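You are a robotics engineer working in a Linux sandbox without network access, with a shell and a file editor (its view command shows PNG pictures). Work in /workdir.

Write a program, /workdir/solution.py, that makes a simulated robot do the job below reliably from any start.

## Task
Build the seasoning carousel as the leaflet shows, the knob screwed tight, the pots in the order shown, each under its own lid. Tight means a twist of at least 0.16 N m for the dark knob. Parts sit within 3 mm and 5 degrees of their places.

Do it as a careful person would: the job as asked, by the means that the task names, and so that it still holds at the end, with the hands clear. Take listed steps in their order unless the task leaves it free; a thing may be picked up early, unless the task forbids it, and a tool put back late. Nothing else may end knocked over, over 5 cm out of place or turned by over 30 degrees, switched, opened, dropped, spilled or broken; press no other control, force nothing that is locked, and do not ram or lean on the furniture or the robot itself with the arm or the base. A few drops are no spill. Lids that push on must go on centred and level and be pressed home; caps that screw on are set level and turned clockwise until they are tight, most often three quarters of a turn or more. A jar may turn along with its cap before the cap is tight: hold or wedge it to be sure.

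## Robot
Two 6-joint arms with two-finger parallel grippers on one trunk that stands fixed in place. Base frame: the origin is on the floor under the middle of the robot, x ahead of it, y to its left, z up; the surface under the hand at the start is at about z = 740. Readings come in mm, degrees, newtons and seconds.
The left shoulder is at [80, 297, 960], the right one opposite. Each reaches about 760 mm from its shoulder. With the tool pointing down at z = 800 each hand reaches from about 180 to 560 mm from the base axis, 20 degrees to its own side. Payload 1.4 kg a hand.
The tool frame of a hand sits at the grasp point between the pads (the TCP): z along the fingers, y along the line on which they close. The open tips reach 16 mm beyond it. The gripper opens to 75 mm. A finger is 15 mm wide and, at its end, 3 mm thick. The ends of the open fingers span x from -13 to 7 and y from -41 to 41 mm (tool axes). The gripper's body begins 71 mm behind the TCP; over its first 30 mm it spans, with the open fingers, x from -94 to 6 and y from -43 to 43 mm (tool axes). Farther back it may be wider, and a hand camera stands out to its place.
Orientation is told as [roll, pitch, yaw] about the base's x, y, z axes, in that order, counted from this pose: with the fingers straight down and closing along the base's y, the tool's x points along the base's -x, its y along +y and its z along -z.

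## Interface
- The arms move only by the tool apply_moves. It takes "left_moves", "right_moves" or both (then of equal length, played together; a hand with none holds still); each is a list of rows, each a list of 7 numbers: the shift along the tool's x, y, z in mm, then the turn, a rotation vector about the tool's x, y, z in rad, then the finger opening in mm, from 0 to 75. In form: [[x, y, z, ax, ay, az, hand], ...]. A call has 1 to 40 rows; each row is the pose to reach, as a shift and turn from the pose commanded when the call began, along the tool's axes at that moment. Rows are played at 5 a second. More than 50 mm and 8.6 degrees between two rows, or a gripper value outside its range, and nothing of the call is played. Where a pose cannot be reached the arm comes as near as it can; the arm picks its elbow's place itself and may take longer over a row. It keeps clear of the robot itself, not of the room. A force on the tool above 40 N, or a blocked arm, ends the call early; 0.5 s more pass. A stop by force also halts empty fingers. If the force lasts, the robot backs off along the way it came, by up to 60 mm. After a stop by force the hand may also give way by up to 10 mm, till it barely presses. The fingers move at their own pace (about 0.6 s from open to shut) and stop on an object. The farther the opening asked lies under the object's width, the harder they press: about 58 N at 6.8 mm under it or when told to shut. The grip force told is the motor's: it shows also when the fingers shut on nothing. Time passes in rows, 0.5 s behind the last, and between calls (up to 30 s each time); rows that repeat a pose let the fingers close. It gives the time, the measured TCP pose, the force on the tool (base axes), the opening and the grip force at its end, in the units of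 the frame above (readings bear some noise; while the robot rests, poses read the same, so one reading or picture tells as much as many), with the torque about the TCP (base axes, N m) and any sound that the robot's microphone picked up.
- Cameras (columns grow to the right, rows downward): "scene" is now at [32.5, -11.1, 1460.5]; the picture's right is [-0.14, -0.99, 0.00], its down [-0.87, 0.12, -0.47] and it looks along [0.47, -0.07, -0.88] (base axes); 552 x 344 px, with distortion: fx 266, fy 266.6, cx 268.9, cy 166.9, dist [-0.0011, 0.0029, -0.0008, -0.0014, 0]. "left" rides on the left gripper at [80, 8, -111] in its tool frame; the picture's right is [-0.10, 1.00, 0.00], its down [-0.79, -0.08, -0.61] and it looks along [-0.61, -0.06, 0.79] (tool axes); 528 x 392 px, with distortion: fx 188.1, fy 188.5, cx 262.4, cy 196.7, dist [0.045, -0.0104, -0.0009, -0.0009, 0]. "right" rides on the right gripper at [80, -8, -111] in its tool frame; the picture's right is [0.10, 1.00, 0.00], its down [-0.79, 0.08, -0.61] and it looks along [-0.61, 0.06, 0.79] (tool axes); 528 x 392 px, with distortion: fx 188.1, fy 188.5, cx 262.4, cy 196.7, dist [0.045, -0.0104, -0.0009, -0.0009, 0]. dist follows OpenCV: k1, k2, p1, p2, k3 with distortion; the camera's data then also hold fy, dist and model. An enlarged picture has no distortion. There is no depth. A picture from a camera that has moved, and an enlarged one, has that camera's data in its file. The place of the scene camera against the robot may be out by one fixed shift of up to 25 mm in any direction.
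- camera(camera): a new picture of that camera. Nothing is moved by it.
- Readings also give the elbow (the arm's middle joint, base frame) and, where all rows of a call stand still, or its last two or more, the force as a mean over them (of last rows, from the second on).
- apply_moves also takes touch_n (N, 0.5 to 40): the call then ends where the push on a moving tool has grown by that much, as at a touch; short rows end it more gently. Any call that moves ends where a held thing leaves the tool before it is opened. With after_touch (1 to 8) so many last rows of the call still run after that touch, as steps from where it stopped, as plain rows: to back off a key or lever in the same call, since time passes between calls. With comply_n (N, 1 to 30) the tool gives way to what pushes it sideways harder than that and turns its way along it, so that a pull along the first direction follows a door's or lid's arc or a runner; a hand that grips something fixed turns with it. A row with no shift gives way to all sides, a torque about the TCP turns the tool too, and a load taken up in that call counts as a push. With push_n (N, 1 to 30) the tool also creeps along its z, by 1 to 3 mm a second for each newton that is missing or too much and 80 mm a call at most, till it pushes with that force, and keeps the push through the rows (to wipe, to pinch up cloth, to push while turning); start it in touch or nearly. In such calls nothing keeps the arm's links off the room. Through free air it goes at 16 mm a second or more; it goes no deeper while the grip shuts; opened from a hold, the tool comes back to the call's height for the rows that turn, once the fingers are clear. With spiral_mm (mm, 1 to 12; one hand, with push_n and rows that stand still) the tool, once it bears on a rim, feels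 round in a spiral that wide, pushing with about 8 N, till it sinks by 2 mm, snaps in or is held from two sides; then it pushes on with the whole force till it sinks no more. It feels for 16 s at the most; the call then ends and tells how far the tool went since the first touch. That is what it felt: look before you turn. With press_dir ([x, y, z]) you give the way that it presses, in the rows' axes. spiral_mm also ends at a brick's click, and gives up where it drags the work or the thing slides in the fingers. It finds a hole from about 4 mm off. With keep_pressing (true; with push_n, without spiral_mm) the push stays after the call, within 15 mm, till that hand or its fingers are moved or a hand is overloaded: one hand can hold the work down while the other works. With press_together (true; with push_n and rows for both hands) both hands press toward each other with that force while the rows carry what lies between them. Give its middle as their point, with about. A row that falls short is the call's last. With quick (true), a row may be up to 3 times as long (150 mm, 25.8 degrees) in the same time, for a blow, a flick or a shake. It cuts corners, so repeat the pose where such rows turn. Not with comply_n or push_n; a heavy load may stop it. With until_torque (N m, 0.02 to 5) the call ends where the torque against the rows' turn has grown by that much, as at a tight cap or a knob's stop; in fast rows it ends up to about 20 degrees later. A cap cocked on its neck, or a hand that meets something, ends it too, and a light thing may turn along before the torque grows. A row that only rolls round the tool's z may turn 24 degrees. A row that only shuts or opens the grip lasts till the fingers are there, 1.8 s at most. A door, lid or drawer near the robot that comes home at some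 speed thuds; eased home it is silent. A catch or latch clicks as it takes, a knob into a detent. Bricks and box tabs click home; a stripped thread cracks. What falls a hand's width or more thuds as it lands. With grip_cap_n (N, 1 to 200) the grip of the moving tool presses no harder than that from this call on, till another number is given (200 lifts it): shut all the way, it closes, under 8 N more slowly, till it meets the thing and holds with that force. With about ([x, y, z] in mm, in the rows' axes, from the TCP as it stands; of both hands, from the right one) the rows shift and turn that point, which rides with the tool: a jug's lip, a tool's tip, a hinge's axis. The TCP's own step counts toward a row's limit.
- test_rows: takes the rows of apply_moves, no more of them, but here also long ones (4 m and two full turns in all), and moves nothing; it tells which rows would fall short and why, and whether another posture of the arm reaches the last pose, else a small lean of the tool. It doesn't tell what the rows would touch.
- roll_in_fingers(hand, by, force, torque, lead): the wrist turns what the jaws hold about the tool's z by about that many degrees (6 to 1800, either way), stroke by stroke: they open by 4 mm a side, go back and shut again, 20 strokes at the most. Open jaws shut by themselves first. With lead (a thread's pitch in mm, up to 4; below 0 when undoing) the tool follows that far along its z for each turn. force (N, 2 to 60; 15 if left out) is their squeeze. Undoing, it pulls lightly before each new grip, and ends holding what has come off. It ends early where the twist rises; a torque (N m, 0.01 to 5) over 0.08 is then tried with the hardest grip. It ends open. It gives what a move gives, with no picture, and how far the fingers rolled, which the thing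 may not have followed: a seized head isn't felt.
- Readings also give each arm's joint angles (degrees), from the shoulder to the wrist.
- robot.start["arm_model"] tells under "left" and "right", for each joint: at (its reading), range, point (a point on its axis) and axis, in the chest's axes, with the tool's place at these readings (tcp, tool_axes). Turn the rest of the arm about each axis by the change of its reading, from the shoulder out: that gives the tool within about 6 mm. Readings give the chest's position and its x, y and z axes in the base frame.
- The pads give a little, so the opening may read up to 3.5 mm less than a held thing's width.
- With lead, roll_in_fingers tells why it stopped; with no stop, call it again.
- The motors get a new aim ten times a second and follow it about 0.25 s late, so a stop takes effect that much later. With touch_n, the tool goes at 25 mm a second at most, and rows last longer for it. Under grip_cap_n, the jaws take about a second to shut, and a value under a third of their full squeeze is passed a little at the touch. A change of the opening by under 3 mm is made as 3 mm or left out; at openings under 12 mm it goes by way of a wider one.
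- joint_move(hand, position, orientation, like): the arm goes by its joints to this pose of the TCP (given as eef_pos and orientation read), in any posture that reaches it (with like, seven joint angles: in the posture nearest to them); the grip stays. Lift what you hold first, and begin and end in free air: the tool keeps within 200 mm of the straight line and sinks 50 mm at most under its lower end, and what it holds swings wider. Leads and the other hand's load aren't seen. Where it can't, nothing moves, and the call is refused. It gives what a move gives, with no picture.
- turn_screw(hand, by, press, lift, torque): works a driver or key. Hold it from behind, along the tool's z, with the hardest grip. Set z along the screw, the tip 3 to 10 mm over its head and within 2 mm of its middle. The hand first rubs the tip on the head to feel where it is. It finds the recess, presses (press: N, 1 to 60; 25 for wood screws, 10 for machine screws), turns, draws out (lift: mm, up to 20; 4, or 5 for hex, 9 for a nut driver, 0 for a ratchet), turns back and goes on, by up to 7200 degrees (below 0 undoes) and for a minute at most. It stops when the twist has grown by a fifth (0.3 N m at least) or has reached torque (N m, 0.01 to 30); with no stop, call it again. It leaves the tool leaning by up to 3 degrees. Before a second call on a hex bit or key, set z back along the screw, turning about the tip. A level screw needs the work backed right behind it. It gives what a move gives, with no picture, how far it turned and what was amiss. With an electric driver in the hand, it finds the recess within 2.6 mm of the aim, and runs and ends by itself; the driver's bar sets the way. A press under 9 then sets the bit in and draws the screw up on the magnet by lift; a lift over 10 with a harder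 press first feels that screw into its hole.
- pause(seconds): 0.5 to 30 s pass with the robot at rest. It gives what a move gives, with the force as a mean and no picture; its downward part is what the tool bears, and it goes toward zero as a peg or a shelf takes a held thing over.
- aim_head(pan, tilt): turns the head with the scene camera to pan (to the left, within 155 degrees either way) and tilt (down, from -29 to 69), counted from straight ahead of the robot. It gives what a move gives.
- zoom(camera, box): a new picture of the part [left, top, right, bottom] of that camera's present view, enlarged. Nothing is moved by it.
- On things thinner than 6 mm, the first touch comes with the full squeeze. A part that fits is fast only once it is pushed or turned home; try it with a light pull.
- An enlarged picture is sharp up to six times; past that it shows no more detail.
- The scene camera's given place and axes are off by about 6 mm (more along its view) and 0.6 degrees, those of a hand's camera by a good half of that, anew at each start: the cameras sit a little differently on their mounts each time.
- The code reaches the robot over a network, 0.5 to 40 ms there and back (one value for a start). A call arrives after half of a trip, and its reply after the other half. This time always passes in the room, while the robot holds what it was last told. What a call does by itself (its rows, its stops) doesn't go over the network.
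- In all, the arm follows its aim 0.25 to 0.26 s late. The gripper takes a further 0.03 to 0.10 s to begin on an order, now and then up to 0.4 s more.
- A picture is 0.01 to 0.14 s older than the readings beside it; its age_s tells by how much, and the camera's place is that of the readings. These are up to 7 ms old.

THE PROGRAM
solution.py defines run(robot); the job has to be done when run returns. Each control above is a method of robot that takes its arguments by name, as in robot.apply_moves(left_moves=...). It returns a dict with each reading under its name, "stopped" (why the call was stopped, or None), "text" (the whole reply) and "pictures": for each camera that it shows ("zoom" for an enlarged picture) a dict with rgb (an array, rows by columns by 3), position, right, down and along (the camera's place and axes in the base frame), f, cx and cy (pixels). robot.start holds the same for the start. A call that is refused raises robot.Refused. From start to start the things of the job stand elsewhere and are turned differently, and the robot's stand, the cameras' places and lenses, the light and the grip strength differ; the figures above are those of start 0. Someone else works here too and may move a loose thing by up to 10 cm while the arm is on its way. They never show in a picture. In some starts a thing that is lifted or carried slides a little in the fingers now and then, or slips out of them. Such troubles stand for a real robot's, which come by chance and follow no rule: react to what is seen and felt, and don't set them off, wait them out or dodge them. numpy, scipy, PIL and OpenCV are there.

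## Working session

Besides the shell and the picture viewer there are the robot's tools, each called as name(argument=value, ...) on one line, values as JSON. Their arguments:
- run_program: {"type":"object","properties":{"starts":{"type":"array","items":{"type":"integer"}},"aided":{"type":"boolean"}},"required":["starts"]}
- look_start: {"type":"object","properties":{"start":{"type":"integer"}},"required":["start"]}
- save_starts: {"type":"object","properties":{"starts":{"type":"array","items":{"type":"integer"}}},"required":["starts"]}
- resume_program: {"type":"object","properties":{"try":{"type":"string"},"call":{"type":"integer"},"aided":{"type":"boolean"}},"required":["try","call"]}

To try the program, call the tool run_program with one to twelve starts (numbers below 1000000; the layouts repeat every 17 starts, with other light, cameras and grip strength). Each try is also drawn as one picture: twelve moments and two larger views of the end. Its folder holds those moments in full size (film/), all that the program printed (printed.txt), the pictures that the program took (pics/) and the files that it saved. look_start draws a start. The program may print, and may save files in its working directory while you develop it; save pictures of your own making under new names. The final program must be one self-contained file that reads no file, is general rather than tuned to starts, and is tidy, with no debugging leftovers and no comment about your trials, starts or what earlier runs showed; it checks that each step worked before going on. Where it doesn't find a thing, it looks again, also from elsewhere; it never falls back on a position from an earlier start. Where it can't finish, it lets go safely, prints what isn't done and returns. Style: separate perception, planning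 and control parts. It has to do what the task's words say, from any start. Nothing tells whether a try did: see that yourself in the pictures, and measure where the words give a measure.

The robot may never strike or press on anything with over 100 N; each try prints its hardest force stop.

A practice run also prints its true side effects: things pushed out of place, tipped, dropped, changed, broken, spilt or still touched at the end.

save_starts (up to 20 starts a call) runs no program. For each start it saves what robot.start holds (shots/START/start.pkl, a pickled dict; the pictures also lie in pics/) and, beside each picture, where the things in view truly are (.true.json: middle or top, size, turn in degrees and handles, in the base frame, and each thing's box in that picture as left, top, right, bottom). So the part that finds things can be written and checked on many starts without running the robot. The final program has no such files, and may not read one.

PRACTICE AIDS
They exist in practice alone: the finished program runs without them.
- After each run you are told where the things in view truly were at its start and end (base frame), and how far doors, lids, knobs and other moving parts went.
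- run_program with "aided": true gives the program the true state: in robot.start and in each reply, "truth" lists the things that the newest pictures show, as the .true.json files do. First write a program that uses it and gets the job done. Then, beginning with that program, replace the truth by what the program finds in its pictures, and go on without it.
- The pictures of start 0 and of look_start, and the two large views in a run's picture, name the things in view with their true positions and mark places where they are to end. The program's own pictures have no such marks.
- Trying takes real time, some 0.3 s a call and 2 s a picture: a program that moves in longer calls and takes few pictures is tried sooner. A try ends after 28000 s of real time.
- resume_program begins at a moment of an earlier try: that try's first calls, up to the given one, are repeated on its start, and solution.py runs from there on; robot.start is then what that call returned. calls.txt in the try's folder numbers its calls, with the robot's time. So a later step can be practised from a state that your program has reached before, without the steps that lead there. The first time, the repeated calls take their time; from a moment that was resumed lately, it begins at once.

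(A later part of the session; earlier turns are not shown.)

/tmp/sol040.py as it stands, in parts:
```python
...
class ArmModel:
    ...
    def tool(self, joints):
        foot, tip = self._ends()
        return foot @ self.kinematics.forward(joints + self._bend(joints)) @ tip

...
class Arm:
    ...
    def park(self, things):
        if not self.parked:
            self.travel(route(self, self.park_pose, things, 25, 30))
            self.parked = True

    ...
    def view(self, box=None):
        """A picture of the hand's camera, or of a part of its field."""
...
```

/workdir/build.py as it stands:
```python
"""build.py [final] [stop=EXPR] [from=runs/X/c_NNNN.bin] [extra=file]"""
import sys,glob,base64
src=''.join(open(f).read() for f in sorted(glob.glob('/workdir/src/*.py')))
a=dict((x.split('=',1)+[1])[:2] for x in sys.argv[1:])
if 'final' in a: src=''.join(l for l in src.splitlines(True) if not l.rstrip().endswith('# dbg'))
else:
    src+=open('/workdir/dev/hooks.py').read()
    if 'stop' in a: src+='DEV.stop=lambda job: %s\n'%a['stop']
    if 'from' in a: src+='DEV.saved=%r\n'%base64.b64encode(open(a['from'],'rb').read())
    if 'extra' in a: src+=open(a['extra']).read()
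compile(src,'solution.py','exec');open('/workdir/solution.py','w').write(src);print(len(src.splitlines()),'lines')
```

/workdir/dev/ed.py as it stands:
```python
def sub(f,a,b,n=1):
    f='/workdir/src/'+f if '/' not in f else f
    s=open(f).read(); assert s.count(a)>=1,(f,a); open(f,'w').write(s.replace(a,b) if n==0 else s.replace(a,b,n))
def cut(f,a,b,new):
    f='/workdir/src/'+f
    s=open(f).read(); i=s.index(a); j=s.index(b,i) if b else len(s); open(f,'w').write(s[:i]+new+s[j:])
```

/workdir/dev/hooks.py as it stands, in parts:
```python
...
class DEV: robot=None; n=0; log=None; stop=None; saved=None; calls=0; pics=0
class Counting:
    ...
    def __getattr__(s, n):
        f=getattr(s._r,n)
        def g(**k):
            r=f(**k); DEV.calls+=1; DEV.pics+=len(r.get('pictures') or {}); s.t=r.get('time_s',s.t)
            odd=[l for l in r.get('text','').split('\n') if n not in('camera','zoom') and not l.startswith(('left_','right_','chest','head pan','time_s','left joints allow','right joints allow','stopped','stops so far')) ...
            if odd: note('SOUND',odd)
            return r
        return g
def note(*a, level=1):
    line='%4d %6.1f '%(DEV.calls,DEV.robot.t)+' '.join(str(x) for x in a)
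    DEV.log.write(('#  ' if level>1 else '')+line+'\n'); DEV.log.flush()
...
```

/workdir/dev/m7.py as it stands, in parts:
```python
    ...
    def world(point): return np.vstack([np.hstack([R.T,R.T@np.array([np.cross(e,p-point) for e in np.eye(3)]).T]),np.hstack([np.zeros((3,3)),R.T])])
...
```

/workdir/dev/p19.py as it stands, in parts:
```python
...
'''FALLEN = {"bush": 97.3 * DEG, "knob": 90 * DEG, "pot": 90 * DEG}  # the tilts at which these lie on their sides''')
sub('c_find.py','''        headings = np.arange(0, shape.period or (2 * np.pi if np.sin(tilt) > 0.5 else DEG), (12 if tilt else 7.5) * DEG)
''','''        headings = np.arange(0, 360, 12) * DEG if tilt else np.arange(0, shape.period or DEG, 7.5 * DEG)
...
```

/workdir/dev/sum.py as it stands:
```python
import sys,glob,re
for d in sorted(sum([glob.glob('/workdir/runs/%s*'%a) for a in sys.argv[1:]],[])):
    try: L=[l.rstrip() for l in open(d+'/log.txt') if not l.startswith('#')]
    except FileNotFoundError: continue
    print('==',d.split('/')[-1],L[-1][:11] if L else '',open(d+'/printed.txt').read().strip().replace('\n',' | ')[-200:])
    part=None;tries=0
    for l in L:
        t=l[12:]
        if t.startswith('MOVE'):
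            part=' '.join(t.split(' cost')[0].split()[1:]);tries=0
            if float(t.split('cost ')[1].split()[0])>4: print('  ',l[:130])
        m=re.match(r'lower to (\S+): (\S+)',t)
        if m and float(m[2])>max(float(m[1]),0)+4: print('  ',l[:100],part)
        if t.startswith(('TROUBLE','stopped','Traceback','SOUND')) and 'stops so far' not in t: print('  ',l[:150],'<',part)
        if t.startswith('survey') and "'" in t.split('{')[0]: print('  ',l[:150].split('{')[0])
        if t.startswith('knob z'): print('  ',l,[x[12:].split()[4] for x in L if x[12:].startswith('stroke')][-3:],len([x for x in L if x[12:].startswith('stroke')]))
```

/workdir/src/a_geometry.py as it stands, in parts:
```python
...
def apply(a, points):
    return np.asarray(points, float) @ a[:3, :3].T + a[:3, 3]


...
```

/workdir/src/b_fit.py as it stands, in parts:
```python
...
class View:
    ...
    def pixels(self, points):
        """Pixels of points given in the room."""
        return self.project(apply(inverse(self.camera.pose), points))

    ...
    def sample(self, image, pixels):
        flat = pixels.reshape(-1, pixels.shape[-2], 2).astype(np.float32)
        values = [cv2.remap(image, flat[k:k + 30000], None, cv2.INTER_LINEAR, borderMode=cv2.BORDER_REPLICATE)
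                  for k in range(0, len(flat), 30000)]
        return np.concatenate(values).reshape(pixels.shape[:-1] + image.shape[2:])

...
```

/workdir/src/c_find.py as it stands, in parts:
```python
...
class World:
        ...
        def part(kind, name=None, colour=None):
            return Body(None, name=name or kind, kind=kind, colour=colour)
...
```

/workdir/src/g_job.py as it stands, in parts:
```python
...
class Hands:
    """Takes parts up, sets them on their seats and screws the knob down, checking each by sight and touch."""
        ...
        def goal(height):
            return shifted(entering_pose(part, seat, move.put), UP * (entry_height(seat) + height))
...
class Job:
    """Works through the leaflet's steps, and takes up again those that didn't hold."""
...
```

View /workdir/pics/a.png

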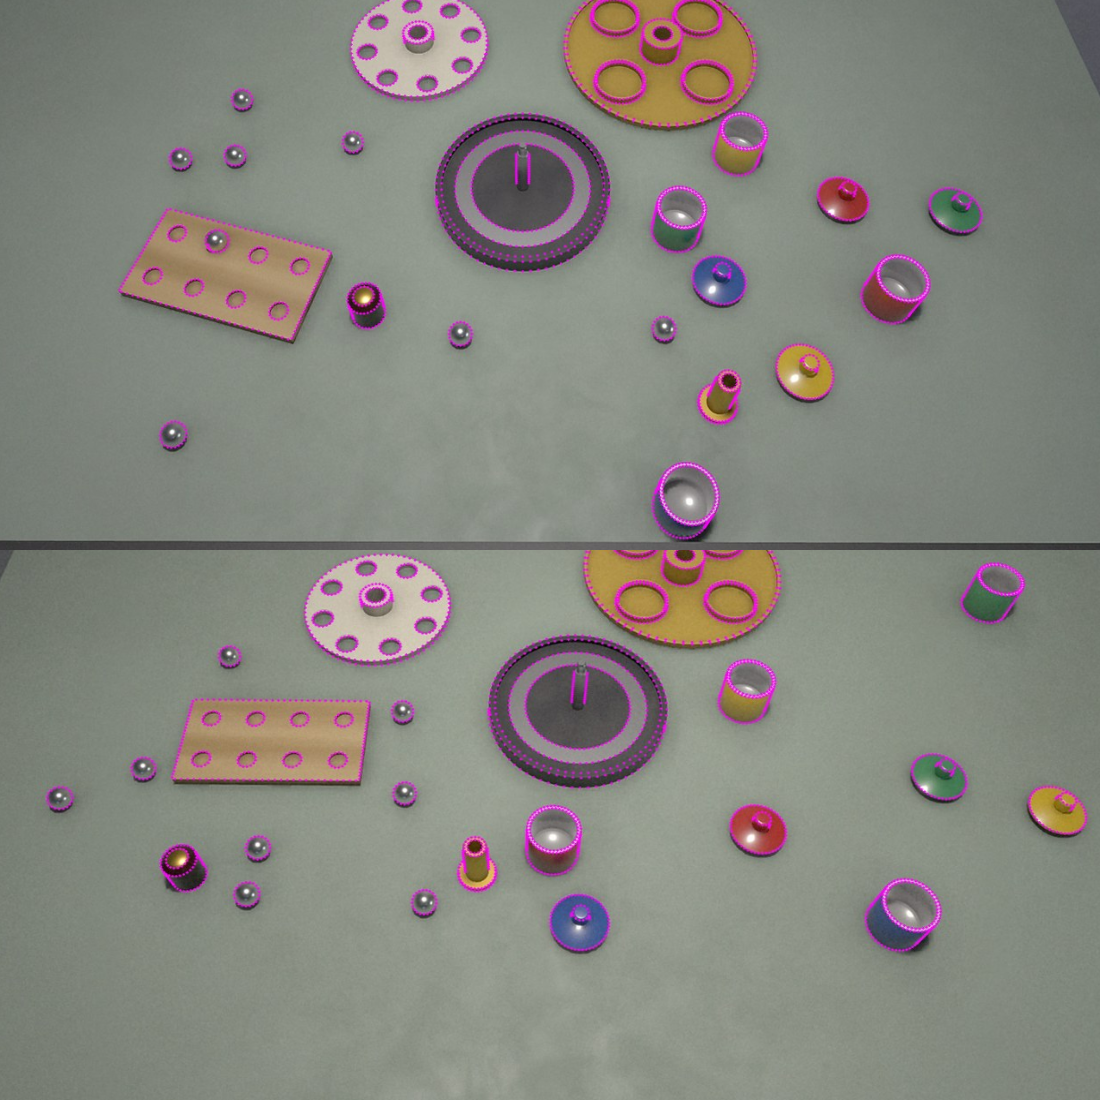

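run_program(starts=[132,130,144,145,146,147,148,149,150,151,152,153])

```text
start 132: the program ran to its end; ended at 1216 s after 799 calls; force stops 0; side effects: none; picture: runs/046_start132/film.png
truly, at the start (base frame, mm): brass bush middle [580.0, 450.0, 766.0], turned 106.0 degrees; ball cage middle [668.0, 251.0, 752.0], turned -86.0 degrees; steel ball middle [531.0, 338.0, 750.0], turned 36.0 degrees; steel ball middle [339.0, 192.0, 750.0], turned 109.0 degrees; steel ball middle [300.0, 597.0, 750.0], turned -14.0 degrees; steel ball middle [420.0, 353.0, 750.0], turned -39.0 degrees; steel ball middle [495.0, 294.0, 750.0], turned -158.0 degrees; steel ball middle [359.0, 456.0, 750.0], turned 37.0 degrees; gold platter middle [668.0, -5.0, 756.0], turned 89.0 degrees; red pot middle [511.0, -292.0, 761.0], turned 140.0 degrees; red lid middle [364.0, 83.0, 754.0], turned -40.0 degrees; green pot middle [480.0, -171.0, 761.0], turned -105.0 degrees; green lid middle [564.0, -191.0, 754.0], turned -156.0 degrees; blue pot middle [399.0, -96.0, 761.0], turned 76.0 degrees; blue lid middle [350.0, -2.0, 754.0], turned 160.0 degrees; yellow pot middle [652.0, -183.0, 761.0], turned -9.0 degrees
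truly, at the end (base frame, mm): gold platter middle [504.0, 199.0, 788.0], turned 92.0 degrees; red pot middle [553.0, 154.0, 799.0], turned -170.0 degrees; red lid middle [554.0, 154.0, 827.0], turned -22.0 degrees; green pot middle [549.0, 248.0, 799.0], turned -23.0 degrees; green lid middle [549.0, 248.0, 827.0], turned -109.0 degrees; blue pot middle [457.0, 244.0, 799.0], turned 116.0 degrees; blue lid middle [456.0, 244.0, 827.0], turned -171.0 degrees; yellow pot middle [460.0, 152.0, 799.0], turned 100.0 degrees; yellow lid middle [460.0, 152.0, 827.0], turned 61.0 degrees; dark knob middle [505.0, 200.0, 824.0], turned -148.0 degrees
The carousel is built.
calls 799 pics 296 cpu 244

start 130: the program ran to its end; ended at 1154 s after 777 calls; force stops 0; side effects: none; picture: runs/046_start130/film.png
truly, at the start (base frame, mm): brass bush middle [729.0, 12.0, 766.0], turned 60.0 degrees; ball cage middle [690.0, 148.0, 752.0], turned 100.0 degrees; steel ball middle [573.0, 115.0, 750.0], turned 82.0 degrees; steel ball middle [484.0, 148.0, 750.0], turned -96.0 degrees; steel ball middle [295.0, 254.0, 750.0], turned 92.0 degrees; steel ball middle [642.0, 290.0, 750.0], turned -72.0 degrees; steel ball middle [328.0, 57.0, 750.0], turned 105.0 degrees; steel ball middle [586.0, 441.0, 750.0], turned -150.0 degrees; steel ball middle [538.0, 444.0, 750.0], turned 62.0 degrees; steel ball middle [345.0, 177.0, 750.0], turned -78.0 degrees; gold platter middle [685.0, -150.0, 756.0], turned -90.0 degrees; red pot middle [512.0, -348.0, 761.0], turned -149.0 degrees; red lid middle [420.0, -392.0, 754.0], turned -7.0 degrees; green pot middle [295.0, -65.0, 761.0], turned -59.0 degrees; green lid middle [516.0, -135.0, 754.0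], turned 149.0 degrees; blue pot middle [685.0, -335.0, 761.0], turned 59.0 degrees
truly, at the end (base frame, mm): gold platter middle [505.0, 0.0, 788.0], turned -85.0 degrees; red pot middle [557.0, -42.0, 799.0], turned -108.0 degrees; red lid middle [557.0, -42.0, 827.0], turned 32.0 degrees; green pot middle [547.0, 51.0, 799.0], turned -32.0 degrees; green lid middle [547.0, 51.0, 827.0], turned 174.0 degrees; blue pot middle [455.0, 42.0, 799.0], turned 102.0 degrees; blue lid middle [455.0, 43.0, 827.0], turned -76.0 degrees; yellow pot middle [463.0, -50.0, 799.0], turned -88.0 degrees; yellow lid middle [463.0, -50.0, 827.0], turned -2.0 degrees; dark knob middle [505.0, 0.0, 824.0], turned 141.0 degrees
The carousel is built.
calls 777 pics 281 cpu 191

start 144: the program ran to its end; ended at 1130 s after 751 calls; force stops 0; side effects: none; picture: runs/046_start144/film.png
truly, at the start (base frame, mm): brass bush middle [714.0, 249.0, 766.0], turned 15.0 degrees; ball cage middle [694.0, 115.0, 752.0], turned -78.0 degrees; steel ball middle [266.0, 287.0, 750.0], turned 165.0 degrees; steel ball middle [558.0, 172.0, 750.0], turned 61.0 degrees; steel ball middle [354.0, 54.0, 750.0], turned -172.0 degrees; steel ball middle [359.0, -126.0, 750.0], turned 163.0 degrees; steel ball middle [538.0, 342.0, 750.0], turned -125.0 degrees; steel ball middle [612.0, 295.0, 750.0], turned 159.0 degrees; steel ball middle [442.0, 286.0, 756.0], turned 104.0 degrees; steel ball middle [542.0, 289.0, 750.0], turned 46.0 degrees; gold platter middle [685.0, -150.0, 756.0], turned -90.0 degrees; red pot middle [529.0, -237.0, 761.0], turned -89.0 degrees; red lid middle [494.0, -312.0, 754.0], turned 96.0 degrees; green pot middle [463.0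, -147.0, 761.0], turned 162.0 degrees; green lid middle [488.0, -440.0, 754.0], turned -160.0 degrees; blue pot middle [213.0, -127.0, 761.0], turned -65.0 degrees
truly, at the end (base frame, mm): gold platter middle [506.0, 0.0, 788.0], turned -89.0 degrees; red pot middle [553.0, -45.0, 799.0], turned -56.0 degrees; red lid middle [553.0, -44.0, 827.0], turned 122.0 degrees; green pot middle [552.0, 48.0, 799.0], turned -170.0 degrees; green lid middle [552.0, 48.0, 827.0], turned -99.0 degrees; blue pot middle [459.0, 47.0, 799.0], turned -12.0 degrees; blue lid middle [459.0, 47.0, 827.0], turned 15.0 degrees; yellow pot middle [460.0, -46.0, 799.0], turned 179.0 degrees; yellow lid middle [460.0, -46.0, 827.0], turned -10.0 degrees; dark knob middle [505.0, 0.0, 824.0], turned 106.0 degrees
The carousel is built.
calls 751 pics 275 cpu 194

start 145: the program ran to its end; ended at 1102 s after 747 calls; force stops 0; side effects: none; picture: runs/046_start145/film.png
truly, at the start (base frame, mm): brass bush middle [286.0, 371.0, 766.0], turned 30.0 degrees; ball cage middle [647.0, 159.0, 752.0], turned -87.0 degrees; steel ball middle [543.0, 387.0, 750.0], turned -3.0 degrees; steel ball middle [534.0, 163.0, 750.0], turned 148.0 degrees; steel ball middle [641.0, 328.0, 750.0], turned 87.0 degrees; steel ball middle [356.0, -59.0, 750.0], turned 164.0 degrees; steel ball middle [555.0, 316.0, 750.0], turned 117.0 degrees; steel ball middle [328.0, 303.0, 750.0], turned -172.0 degrees; steel ball middle [442.0, 141.0, 750.0], turned 156.0 degrees; steel ball middle [361.0, 74.0, 750.0], turned 34.0 degrees; gold platter middle [685.0, -150.0, 756.0], turned -90.0 degrees; red pot middle [547.0, -358.0, 761.0], turned 176.0 degrees; red lid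 middle [299.0, -202.0, 754.0], turned 81.0 degrees; green pot middle [690.0, 26.0, 761.0], turned -63.0 degrees; green lid middle [582.0, -506.0, 754.0], turned -92.0 degrees; blue pot middle [262.0, -304.0, 761.0], turned -70.0 degrees
truly, at the end (base frame, mm): brass bush middle [505.0, 0.0, 778.0], turned -71.0 degrees; gold platter middle [506.0, 0.0, 788.0], turned -95.0 degrees; red pot middle [549.0, -50.0, 799.0], turned -135.0 degrees; red lid middle [548.0, -50.0, 827.0], turned 40.0 degrees; green pot middle [557.0, 43.0, 799.0], turned -64.0 degrees; green lid middle [558.0, 43.0, 827.0], turned -32.0 degrees; blue pot middle [464.0, 51.0, 799.0], turned -112.0 degrees; blue lid middle [464.0, 51.0, 827.0], turned -38.0 degrees; yellow pot middle [456.0, -42.0, 799.0], turned 100.0 degrees; yellow lid middle [457.0, -42.0, 827.0], turned 123.0 degrees; dark knob middle [505.0, 0.0, 824.0], turned 76.0 degrees
The carousel is built.
calls 747 pics 272 cpu 168

start 146: the program ran to its end; ended at 1110 s after 760 calls; force stops 0; side effects: none; picture: runs/046_start146/film.png
truly, at the start (base frame, mm): brass bush middle [287.0, -85.0, 766.0], turned 151.0 degrees; ball cage middle [695.0, -52.0, 752.0], turned 169.0 degrees; steel ball middle [248.0, 90.0, 750.0], turned 36.0 degrees; steel ball middle [297.0, 176.0, 750.0], turned 101.0 degrees; steel ball middle [670.0, 131.0, 750.0], turned -8.0 degrees; steel ball middle [599.0, 211.0, 750.0], turned 158.0 degrees; steel ball middle [569.0, 38.0, 750.0], turned 135.0 degrees; steel ball middle [345.0, -132.0, 750.0], turned 161.0 degrees; steel ball middle [375.0, 226.0, 750.0], turned -57.0 degrees; steel ball middle [639.0, -185.0, 750.0], turned -152.0 degrees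; gold platter middle [685.0, -350.0, 756.0], turned -90.0 degrees; red pot middle [676.0, -501.0, 761.0], turned -180.0 degrees; red lid middle [215.0, -380.0, 754.0], turned -119.0 degrees; green pot middle [415.0, -370.0, 761.0], turned 160.0 degrees; green lid middle [328.0, -207.0, 754.0], turned 158.0 degrees; blue pot middle [547.0, -604.0, 761.0], turned -88.0 degrees
truly, at the end (base frame, mm): ball cage middle [505.0, -200.0, 768.0], turned 179.0 degrees; steel ball middle [446.0, -200.0, 762.0], turned -17.0 degrees; steel ball middle [504.0, -258.0, 762.0], turned 36.0 degrees; steel ball middle [562.0, -201.0, 762.0], turned -75.0 degrees; steel ball middle [463.0, -240.0, 762.0], turned -92.0 degrees; gold platter middle [506.0, -200.0, 788.0], turned -93.0 degrees; red pot middle [551.0, -249.0, 799.0], turned -120.0 degrees; red lid middle [551.0, -248.0, 827.0], turned -100.0 degrees; green pot middle [556.0, -156.0, 799.0], turned -171.0 degrees; green lid middle [556.0, -155.0, 827.0], turned 126.0 degrees; blue pot middle [462.0, -150.0, 799.0], turned -40.0 degrees; blue lid middle [462.0, -150.0, 827.0], turned 167.0 degrees; yellow pot middle [457.0, -243.0, 799.0], turned -122.0 degrees; yellow lid middle [458.0, -243.0, 827.0], turned 94.0 degrees; dark knob middle [505.0, -200.0, 824.0], turned -177.0 degrees
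The carousel is built.
calls 760 pics 275 cpu 174

start 147: the program ran to its end; ended at 1161 s after 766 calls; force stops 0; side effects: none; picture: runs/046_start147/film.png
truly, at the start (base frame, mm): brass bush middle [729.0, 12.0, 766.0], turned 60.0 degrees; ball cage middle [690.0, 148.0, 752.0], turned 100.0 degrees; steel ball middle [573.0, 115.0, 750.0], turned 82.0 degrees; steel ball middle [484.0, 148.0, 750.0], turned -96.0 degrees; steel ball middle [295.0, 254.0, 750.0], turned 92.0 degrees; steel ball middle [642.0, 290.0, 750.0], turned -72.0 degrees; steel ball middle [328.0, 57.0, 750.0], turned 105.0 degrees; steel ball middle [586.0, 441.0, 750.0], turned -150.0 degrees; steel ball middle [538.0, 444.0, 750.0], turned 62.0 degrees; steel ball middle [345.0, 177.0, 750.0], turned -78.0 degrees; gold platter middle [685.0, -150.0, 756.0], turned -90.0 degrees; red pot middle [512.0, -348.0, 761.0], turned -149.0 degrees; red lid middle [420.0, -392.0, 754.0], turned -7.0 degrees; green pot middle [295.0, -65.0, 761.0], turned -59.0 degrees; green lid middle [516.0, -135.0, 754.0], turned 149.0 degrees; blue pot middle [685.0, -335.0, 761.0], turned 59.0 degrees
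truly, at the end (base frame, mm): gold platter middle [506.0, 0.0, 788.0], turned -94.0 degrees; red pot middle [549.0, -49.0, 799.0], turned -107.0 degrees; red lid middle [550.0, -49.0, 827.0], turned 29.0 degrees; green pot middle [556.0, 44.0, 799.0], turned -49.0 degrees; green lid middle [555.0, 44.0, 827.0], turned 168.0 degrees; blue pot middle [463.0, 51.0, 799.0], turned 100.0 degrees; blue lid middle [463.0, 52.0, 827.0], turned -76.0 degrees; yellow pot middle [456.0, -42.0, 799.0], turned -82.0 degrees; yellow lid middle [457.0, -42.0, 827.0], turned 8.0 degrees; dark knob middle [505.0, 0.0, 824.0], turned 149.0 degrees
The carousel is built.
calls 766 pics 274 cpu 198

start 148: the program ran to its end; ended at 1126 s after 763 calls; force stops 0; side effects: none; picture: runs/046_start148/film.png
truly, at the start (base frame, mm): brass bush middle [478.0, 130.0, 766.0], turned -51.0 degrees; ball cage middle [700.0, 163.0, 752.0], turned -77.0 degrees; steel ball middle [461.0, 453.0, 750.0], turned -35.0 degrees; steel ball middle [542.0, 313.0, 750.0], turned -151.0 degrees; steel ball middle [547.0, 153.0, 750.0], turned 105.0 degrees; steel ball middle [419.0, -132.0, 750.0], turned -17.0 degrees; steel ball middle [632.0, 282.0, 750.0], turned 159.0 degrees; steel ball middle [553.0, 471.0, 750.0], turned -49.0 degrees; steel ball middle [373.0, 143.0, 750.0], turned 11.0 degrees; steel ball middle [584.0, 286.0, 750.0], turned -90.0 degrees; gold platter middle [688.0, -144.0, 756.0], turned -90.0 degrees; red pot middle [396.0, -287.0, 761.0], turned 170.0 degrees; red lid middle [689.0, -395.0, 754.0], turned 61.0 degrees; green pot middle [300.0, -33.0, 761.0], turned 64.0 degrees; green lid middle [254.0, -341.0, 754.0], turned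 14.0 degrees; blue pot middle [293.0, -199.0, 761.0], turned -86.0 degrees
truly, at the end (base frame, mm): brass bush middle [505.0, 0.0, 778.0], turned -65.0 degrees; gold platter middle [505.0, 1.0, 788.0], turned -97.0 degrees; red pot middle [546.0, -51.0, 799.0], turned -161.0 degrees; red lid middle [546.0, -51.0, 827.0], turned 89.0 degrees; green pot middle [558.0, 42.0, 799.0], turned 72.0 degrees; green lid middle [558.0, 41.0, 827.0], turned 76.0 degrees; blue pot middle [465.0, 54.0, 799.0], turned -107.0 degrees; blue lid middle [465.0, 55.0, 827.0], turned -34.0 degrees; yellow pot middle [453.0, -39.0, 799.0], turned -172.0 degrees; yellow lid middle [454.0, -38.0, 827.0], turned -64.0 degrees; dark knob middle [505.0, 0.0, 824.0], turned 71.0 degrees
The carousel is built.
calls 763 pics 261 cpu 164

start 149: the program ran to its end; ended at 1111 s after 749 calls; force stops 0; side effects: none; picture: runs/046_start149/film.png
truly, at the start (base frame, mm): brass bush middle [580.0, 450.0, 766.0], turned 106.0 degrees; ball cage middle [668.0, 251.0, 752.0], turned -86.0 degrees; steel ball middle [629.0, 573.0, 750.0], turned 31.0 degrees; steel ball middle [532.0, 337.0, 750.0], turned 36.0 degrees; steel ball middle [339.0, 192.0, 750.0], turned 109.0 degrees; steel ball middle [611.0, 526.0, 750.0], turned -29.0 degrees; steel ball middle [300.0, 597.0, 750.0], turned -14.0 degrees; steel ball middle [420.0, 353.0, 750.0], turned -39.0 degrees; steel ball middle [359.0, 456.0, 750.0], turned 37.0 degrees; gold platter middle [668.0, -5.0, 756.0], turned 89.0 degrees; red pot middle [511.0, -293.0, 761.0], turned 140.0 degrees; red lid middle [364.0, 83.0, 754.0], turned -40.0 degrees; green pot middle [480.0, -171.0, 761.0],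 turned -105.0 degrees; green lid middle [564.0, -192.0, 754.0], turned -156.0 degrees; blue pot middle [399.0, -97.0, 761.0], turned 76.0 degrees; blue lid middle [350.0, -2.0, 754.0], turned 160.0 degrees
truly, at the end (base frame, mm): gold platter middle [505.0, 201.0, 788.0], turned 87.0 degrees; red pot middle [550.0, 151.0, 799.0], turned 180.0 degrees; red lid middle [550.0, 151.0, 827.0], turned -23.0 degrees; green pot middle [555.0, 244.0, 799.0], turned -29.0 degrees; green lid middle [556.0, 245.0, 827.0], turned -88.0 degrees; blue pot middle [462.0, 250.0, 799.0], turned 115.0 degrees; blue lid middle [463.0, 250.0, 827.0], turned -161.0 degrees; yellow pot middle [456.0, 157.0, 799.0], turned 30.0 degrees; yellow lid middle [457.0, 158.0, 827.0], turned 63.0 degrees; dark knob middle [505.0, 200.0, 824.0], turned -149.0 degrees; ball rack middle [465.0, 485.0, 745.0], turned -90.0 degrees
The carousel is built.
calls 749 pics 279 cpu 176

start 150: the program ran to its end; ended at 1044 s after 694 calls; force stops 0; side effects: none; picture: runs/046_start150/film.png
truly, at the start (base frame, mm): brass bush middle [689.0, -75.0, 766.0], turned -156.0 degrees; ball cage middle [709.0, 55.0, 752.0], turned 172.0 degrees; steel ball middle [408.0, 42.0, 750.0], turned -104.0 degrees; steel ball middle [347.0, -41.0, 750.0], turned 172.0 degrees; steel ball middle [336.0, -152.0, 750.0], turned 45.0 degrees; steel ball middle [368.0, 170.0, 750.0], turned -51.0 degrees; steel ball middle [604.0, 239.0, 750.0], turned 151.0 degrees; steel ball middle [576.0, 38.0, 750.0], turned 131.0 degrees; steel ball middle [481.0, 371.0, 750.0], turned 37.0 degrees; steel ball middle [558.0, 117.0, 750.0], turned 5.0 degrees; gold platter middle [685.0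, -250.0, 756.0], turned -90.0 degrees; red pot middle [289.0, -224.0, 761.0], turned -83.0 degrees; red lid middle [512.0, -230.0, 754.0], turned -165.0 degrees; green pot middle [459.0, -429.0, 761.0], turned -31.0 degrees; green lid middle [385.0, -550.0, 754.0], turned -16.0 degrees; blue pot middle [260.0, -342.0, 761.0], turned -31.0 degrees
truly, at the end (base frame, mm): brass bush middle [505.0, -101.0, 778.0], turned -164.0 degrees; ball cage middle [504.0, -100.0, 768.0], turned 169.0 degrees; steel ball middle [472.0, -52.0, 762.0], turned -108.0 degrees; steel ball middle [456.0, -133.0, 762.0], turned 124.0 degrees; steel ball middle [448.0, -89.0, 762.0], turned -59.0 degrees; steel ball middle [561.0, -112.0, 762.0], turned 80.0 degrees; steel ball middle [536.0, -148.0, 762.0], turned 119.0 degrees; steel ball middle [516.0, -44.0, 762.0], turned -8.0 degrees; steel ball middle [552.0, -67.0, 762.0], turned -18.0 degrees; gold platter middle [505.0, -100.0, 788.0], turned -92.0 degrees; red pot middle [551.0, -149.0, 799.0], turned -147.0 degrees; red lid middle [550.0, -149.0, 827.0], turned 161.0 degrees; green pot middle [554.0, -55.0, 799.0], turned 4.0 degrees; green lid middle [555.0, -54.0, 827.0], turned 41.0 degrees; blue pot middle [461.0, -52.0, 799.0], turned 94.0 degrees; blue lid middle [461.0, -52.0, 827.0], turned -45.0 degrees
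The carousel is built.
calls 694 pics 262 cpu 187

start 151: the program ran to its end; ended at 1109 s after 727 calls; force stops 0; side effects: none; picture: runs/046_start151/film.png
truly, at the start (base frame, mm): brass bush middle [459.0, -52.0, 766.0], turned 163.0 degrees; ball cage middle [700.0, 311.0, 752.0], turned 15.0 degrees; steel ball middle [330.0, 358.0, 750.0], turned -156.0 degrees; steel ball middle [499.0, 553.0, 750.0], turned 1.0 degrees; steel ball middle [325.0, 17.0, 750.0], turned -84.0 degrees; steel ball middle [378.0, 203.0, 750.0], turned 0.0 degrees; steel ball middle [271.0, 302.0, 750.0], turned 30.0 degrees; steel ball middle [620.0, 460.0, 750.0], turned -29.0 degrees; steel ball middle [364.0, 153.0, 750.0], turned 75.0 degrees; steel ball middle [390.0, -24.0, 750.0], turned 43.0 degrees; gold platter middle [685.0, -50.0, 756.0], turned -90.0 degrees; red pot middle [324.0, -374.0, 761.0], turned 4.0 degrees; red lid middle [640.0, 114.0, 754.0], turned 96.0 degrees; green pot middle [521.0, -54.0, 761.0], turned 101.0 degrees; green lid middle [486.0, -239.0, 754.0], turned -173.0 degrees; blue pot middle [323.0, -156.0, 761.0], turned -4.0 degrees
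truly, at the end (base frame, mm): gold platter middle [506.0, 100.0, 788.0], turned -92.0 degrees; red pot middle [552.0, 52.0, 799.0], turned 104.0 degrees; red lid middle [552.0, 51.0, 827.0], turned 86.0 degrees; green pot middle [555.0, 145.0, 799.0], turned 87.0 degrees; green lid middle [554.0, 146.0, 827.0], turned -143.0 degrees; blue pot middle [461.0, 148.0, 799.0], turned 32.0 degrees; blue lid middle [462.0, 148.0, 827.0], turned 179.0 degrees; yellow pot middle [458.0, 55.0, 799.0], turned 60.0 degrees; yellow lid middle [458.0, 56.0, 827.0], turned -142.0 degrees; dark knob middle [505.0, 100.0, 824.0], turned -150.0 degrees
The carousel is built.
calls 727 pics 271 cpu 190

start 152: the program ran to its end; ended at 1087 s after 735 calls; force stops 0; side effects: none; picture: runs/046_start152/film.png
truly, at the start (base frame, mm): brass bush middle [276.0, 605.0, 766.0], turned -66.0 degrees; ball cage middle [705.0, 424.0, 752.0], turned 96.0 degrees; steel ball middle [332.0, 281.0, 750.0], turned 57.0 degrees; steel ball middle [558.0, 407.0, 750.0], turned -16.0 degrees; steel ball middle [358.0, 339.0, 750.0], turned 70.0 degrees; steel ball middle [486.0, 347.0, 750.0], turned 14.0 degrees; steel ball middle [337.0, 131.0, 750.0], turned 154.0 degrees; steel ball middle [778.0, 243.0, 750.0], turned -45.0 degrees; steel ball middle [386.0, 158.0, 750.0], turned 179.0 degrees; gold platter middle [691.0, 67.0, 756.0], turned -91.0 degrees; red pot middle [322.0, -153.0, 761.0], turned -121.0 degrees; red lid middle [635.0, -97.0, 754.0], turned 32.0 degrees; green pot middle [389.0, 22.0, 761.0], turned -4.0 degrees; green lid middle [672.0, 231.0, 754.0], turned -165.0 degrees; blue pot middle [519.0, -188.0, 761.0], turned 94.0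 degrees; blue lid middle [481.0, 44.0, 754.0], turned 1.0 degrees
truly, at the end (base frame, mm): gold platter middle [505.0, 199.0, 788.0], turned -91.0 degrees; red pot middle [552.0, 151.0, 799.0], turned -81.0 degrees; red lid middle [552.0, 151.0, 827.0], turned 51.0 degrees; green pot middle [553.0, 245.0, 799.0], turned 30.0 degrees; green lid middle [554.0, 245.0, 827.0], turned -143.0 degrees; blue pot middle [460.0, 246.0, 799.0], turned 134.0 degrees; blue lid middle [461.0, 245.0, 827.0], turned 20.0 degrees; yellow pot middle [459.0, 153.0, 799.0], turned -35.0 degrees; yellow lid middle [460.0, 153.0, 827.0], turned 145.0 degrees; dark knob middle [505.0, 200.0, 824.0], turned -126.0 degrees; ball rack middle [465.0, 485.0, 745.0], turned -90.0 degrees
The carousel is built.
calls 735 pics 277 cpu 179

start 153: the program ran to its end; ended at 1076 s after 729 calls; force stops 0; side effects: none; picture: runs/046_start153/film.png
truly, at the start (base frame, mm): brass bush middle [649.0, 313.0, 766.0], turned 97.0 degrees; ball cage middle [687.0, 116.0, 752.0], turned -175.0 degrees; steel ball middle [270.0, 158.0, 750.0], turned -161.0 degrees; steel ball middle [683.0, 376.0, 750.0], turned -155.0 degrees; steel ball middle [584.0, 346.0, 750.0], turned 148.0 degrees; steel ball middle [468.0, 199.0, 750.0], turned 146.0 degrees; steel ball middle [268.0, 98.0, 750.0], turned 15.0 degrees; steel ball middle [355.0, 279.0, 750.0], turned -37.0 degrees; steel ball middle [706.0, 235.0, 750.0], turned -61.0 degrees; steel ball middle [369.0, 353.0, 750.0], turned 160.0 degrees; gold platter middle [690.0, -117.0, 756.0], turned -91.0 degrees; red pot middle [680.0, -305.0, 761.0], turned 14.0 degrees; red lid middle [328.0, 87.0, 754.0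], turned -171.0 degrees; green pot middle [346.0, -323.0, 761.0], turned 180.0 degrees; green lid middle [296.0, -18.0, 754.0], turned -50.0 degrees; blue pot middle [414.0, -396.0, 761.0], turned 59.0 degrees
truly, at the end (base frame, mm): gold platter middle [505.0, 50.0, 788.0], turned -86.0 degrees; red pot middle [555.0, 7.0, 799.0], turned 54.0 degrees; red lid middle [556.0, 6.0, 827.0], turned 160.0 degrees; green pot middle [549.0, 100.0, 799.0], turned -180.0 degrees; green lid middle [550.0, 99.0, 827.0], turned -9.0 degrees; blue pot middle [456.0, 94.0, 799.0], turned 122.0 degrees; blue lid middle [456.0, 94.0, 827.0], turned 12.0 degrees; yellow pot middle [462.0, 1.0, 799.0], turned -78.0 degrees; yellow lid middle [462.0, 2.0, 827.0], turned -126.0 degrees; dark knob middle [505.0, 50.0, 824.0], turned 120.0 degrees
The carousel is built.
calls 729 pics 259 cpu 165
```

```bash
cd /workdir && python dev/sum.py 046 | cut -c1-220; grep -c . runs/046_start132/log.txt; grep -E 'TROUBLE|MOVE bush' runs/046_start132/log.txt | cut -c1-200; python build.py final && cp solution.py /tmp/sol046.py && cp -r src src_bak_2200 && awk 'length>120' solution.py
```

```text
== 046_start130  777 1153.6 The carousel is built. | calls 777 pics 281 cpu 191
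     36   79.4 MOVE bush left cost 4.3 -30/66 -40/66 [723.33   4.5  740.  ] -> [499.31  -7.15 752.  ]
     55  108.3 lower to 48.0: 52.2 [1.58 1.04] [-0.6, 0.4, 3.9] bush left
     74  125.3 TROUBLE the knob isn't where it was < cage left
     85  130.9 survey, lost ['knob'] missing []
    110  181.1 lower to 41.0: 45.2 [ 1.27 -1.64] [-1.1, 1.9, 2.9] cage left
    500  835.3 knob z -0.2 2 ['0.34', '0.36', '0.38'] 23
    690 1058.4 lower to -2.0: 5.9 [3.44 2.07] [6.3, 3.5, 0.2] red lid right
== 046_start132  799 1215.8 The carousel is built. | calls 799 pics 296 cpu 244
     47   90.5 stopped stopped in row 5 (left hand): the held thing left the tool; the commanded pose is now the measured one time_s: 90.5 < bush left
     48   91.2 TROUBLE the left arm was stopped (stopped in row 5 (left hand): the held thing left the tool; the commanded pose is now the measured one) < bush left
     62   99.3 survey, lost ['bush'] missing []
     84  152.0 lower to 12.0: 16.3 [-0.19 -0.44] [-4.0, 1.3, 2.1] bush left
    466  779.5 knob z -0.1 2 ['0.48', '0.45', '0.52'] 18
    535  876.1 stopped stopped in row 11 (right hand): the held thing left the tool; the commanded pose is now the measured one time_s: 876.1 < yellow pot right
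    536  876.9 TROUBLE the right arm was stopped (stopped in row 11 (right hand): the held thing left the tool; the commanded pose is now the measured on < yellow pot right
    550  885.4 survey, lost ['yellow pot'] missing []
    550  885.4 MOVE yellow pot left cost 5.6 -61/30 -60/30 [553.7   -7.26 762.4 ] -> [517.9  -93.19 762.4 ]
== 046_start144  751 1129.7 The carousel is built. | calls 751 pics 275 cpu 194
     39   81.1 TROUBLE the bush isn't where it was < bush left
     50   86.5 survey, lost ['bush'] missing []
     77  146.4 lower to 12.0: 19.4 [0.13 0.8 ] [-0.2, 0.4, 3.5] bush left
    493  822.0 knob z -0.5 2 ['0.56', '0.43', '0.54'] 22
== 046_start145  747 1101.4 The carousel is built. | calls 747 pics 272 cpu 168
     80  124.3 TROUBLE the cage isn't where it was < cage left
     91  129.9 survey, lost ['cage'] missing []
    508  830.0 knob z -0.1 2 ['0.36', '0.52', '0.59'] 26
== 046_start146  760 1109.4 The carousel is built. | calls 760 pics 275 cpu 174
    500  823.8 knob z -0.2 2 ['0.30', '0.58', '0.57'] 20
== 046_start147  766 1160.5 The carousel is built. | calls 766 pics 274 cpu 198
     36   80.2 MOVE bush left cost 4.2 -30/66 -40/66 [726.59  12.08 740.  ] -> [502.54   0.38 752.  ]
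     59  117.2 lower to 48.0: 52.7 [-0.19 -0.56] [-1.6, 1.6, 2.9] bush left
    506  830.1 knob z -0.6 2 ['0.33', '0.38', '0.58'] 22
    599  948.7 stopped stopped in row 5 (right hand): the held thing left the tool; the commanded pose is now the measured one time_s: 948.7 < yellow pot right
    600  949.5 TROUBLE the right arm was stopped (stopped in row 5 (right hand): the held thing left the tool; the commanded pose is now the measured one < yellow pot right
    614  957.2 survey, lost ['yellow pot'] missing []
== 046_start148  763 1125.4 The carousel is built. | calls 763 pics 261 cpu 164
    269  388.6 MOVE knob right cost 4.6 40/54 60/54 [690.57  -0.52 740.  ] -> [334.5  60.  740. ]
    528  846.9 knob z -0.6 2 ['0.33', '0.43', '0.57'] 26
== 046_start149  749 1111.0 The carousel is built. | calls 749 pics 279 cpu 176
    449  749.1 knob z 0.1 2 ['0.39', '0.51', '0.52'] 18
    511  828.0 TROUBLE the green pot isn't home < green pot left
== 046_start150  694 1043.8 The carousel is built. | calls 694 pics 262 cpu 187
     39   82.5 TROUBLE the bush isn't where it was < bush right
     50   88.4 survey, lost ['bush'] missing []
    458  783.9 knob z 0.2 2 ['0.43', '0.36', '0.34'] 19
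== 046_start151  727 1108.2 The carousel is built. | calls 727 pics 271 cpu 190
    478  780.3 knob z -0.8 2 ['0.48', '0.46', '0.42'] 19
    481  785.1 TROUBLE the green pot isn't where it was < green pot left
    492  791.3 survey, lost ['green pot'] missing []
== 046_start152  735 1086.1 The carousel is built. | calls 735 pics 277 cpu 179
     14    4.4 survey, missing ['ball 8'] 
     59  107.1 lower to -2.0: 5.0 [-0.79 -0.36] [-2.3, 1.0, 3.9] bush left
     75  115.8 survey, lost ['ball 8'] missing []
     78  125.0 TROUBLE the cage isn't where it was < cage left
     89  130.2 survey, lost ['cage'] missing []
    262  375.1 TROUBLE the left camera doesn't show what it should < ball 5 left
    273  379.7 survey, lost ['ball 8'] missing ['ball 8']
    277  393.4 MOVE ball 8 left cost 6.5 17/46 -20/18 [771.63 239.99 740.  ] -> [470.88 246.16 751.85]
    496  811.8 knob z 0.1 2 ['0.33', '0.46', '0.48'] 18
== 046_start153  729 1075.5 The carousel is built. | calls 729 pics 259 cpu 165
     57  103.4 lower to 48.0: 52.6 [ 0.26 -1.16] [0.8, 0.0, 4.1] bush left
    476  769.2 knob z 0.4 2 ['0.34', '0.46', '0.55'] 22
912
  36   77.2 MOVE bush left cost 0.1 20/24 -10/24 [589.63 443.45 740.  ] -> [512.2  194.24 752.  ]
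  48   91.2 TROUBLE the left arm was stopped (stopped in row 5 (left hand): the held thing left the tool; the commanded pose is now the measured one)
  62   99.3 MOVE bush left cost 0.1 20/24 -10/24 [585.42 441.87 740.  ] -> [512.25 194.3  752.  ]
 536  876.9 TROUBLE the right arm was stopped (stopped in row 11 (right hand): the held thing left the tool; the commanded pose is now the measured one)
2359 lines
        _, saturation, brightness = np.median(self.view.sample(self.hsv, self.view.pixels(apply(part.pose, end))), axis=0)
```

```bash
cd /workdir/dev && python - <<'EOF'
from ed import *
sub('c_find.py','''        _, saturation, brightness = np.median(self.view.sample(self.hsv, self.view.pixels(apply(part.pose, end))), axis=0)
''','''        pixels = self.view.pixels(apply(part.pose, end))
        _, saturation, brightness = np.median(self.view.sample(self.hsv, pixels), axis=0)
''')
EOF
cat > slip.py <<'EOF'
# practice only: lets go of carried parts now and then
DEV.rng=None; DEV.drop=None
DEV.odds={'bush':.3,'cage':.35,'ball':.15,'platter':.35,'knob':.4,'pot':.3,'lid':.4}
_approach=Hands.approach
def approach(self,arm,goal):
    if DEV.rng is None: DEV.rng=np.random.default_rng(int(abs(arm.robot.start['left_eef_pos'][0])*10)+DEV.calls)
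    for other in self.arms:
        if other is not arm: other.park(self.world.things)
    if arm.holds and np.linalg.norm(goal[:3,3]-arm.tool.position)>40 and DEV.rng.random()<DEV.odds[arm.held.kind]: DEV.drop=arm
    _approach(self,arm,goal)
Hands.approach=approach
def apply_moves(s,**k):
    g=Counting.__getattr__(s,'apply_moves'); arm=DEV.drop
    if not arm: return g(**k)
    DEV.drop=None; key=arm.hand+'_moves'; rows=k[key]; grip=rows[0][6]
    n=int(DEV.rng.integers(4,max(len(rows)-1,5)))
    rows=[list(r) for r in (rows+[rows[-1]]*3)[:n+2]]
    for r in rows[n-1:]: r[6]=min(arm.opening+9,75)
    g(**{key:rows}); r=g(**{key:[[0]*6+[grip]]*3})
    note('INJECTED',arm.held.name,'row %d of %d'%(n,len(k[key])),r[arm.hand+'_eef_pos'])
    r['stopped']='the held thing left the tool'; return r
Counting.apply_moves=apply_moves
Job.SETBACKS=26
EOF
cd .. && python build.py extra=dev/slip.py && cat dev/sum.py
```

```text
2494 lines
import sys,glob,re
for d in sorted(sum([glob.glob('/workdir/runs/%s*'%a) for a in sys.argv[1:]],[])):
    try: L=[l.rstrip() for l in open(d+'/log.txt') if not l.startswith('#')]
    except FileNotFoundError: continue
    print('==',d.split('/')[-1],L[-1][:11] if L else '',open(d+'/printed.txt').read().strip().replace('\n',' | ')[-200:])
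    part=None;tries=0
    for l in L:
        t=l[12:]
        if t.startswith('MOVE'):
            part=' '.join(t.split(' cost')[0].split()[1:]);tries=0
            if float(t.split('cost ')[1].split()[0])>4: print('  ',l[:130])
        m=re.match(r'lower to (\S+): (\S+)',t)
        if m and float(m[2])>max(float(m[1]),0)+4: print('  ',l[:100],part)
        if t.startswith(('TROUBLE','stopped','Traceback','SOUND')) and 'stops so far' not in t: print('  ',l[:150],'<',part)
        if t.startswith('survey') and "'" in t.split('{')[0]: print('  ',l[:150].split('{')[0])
        if t.startswith('knob z'): print('  ',l,[x[12:].split()[4] for x in L if x[12:].startswith('stroke')][-3:],len([x for x in L if x[12:].startswith('stroke')]))
```

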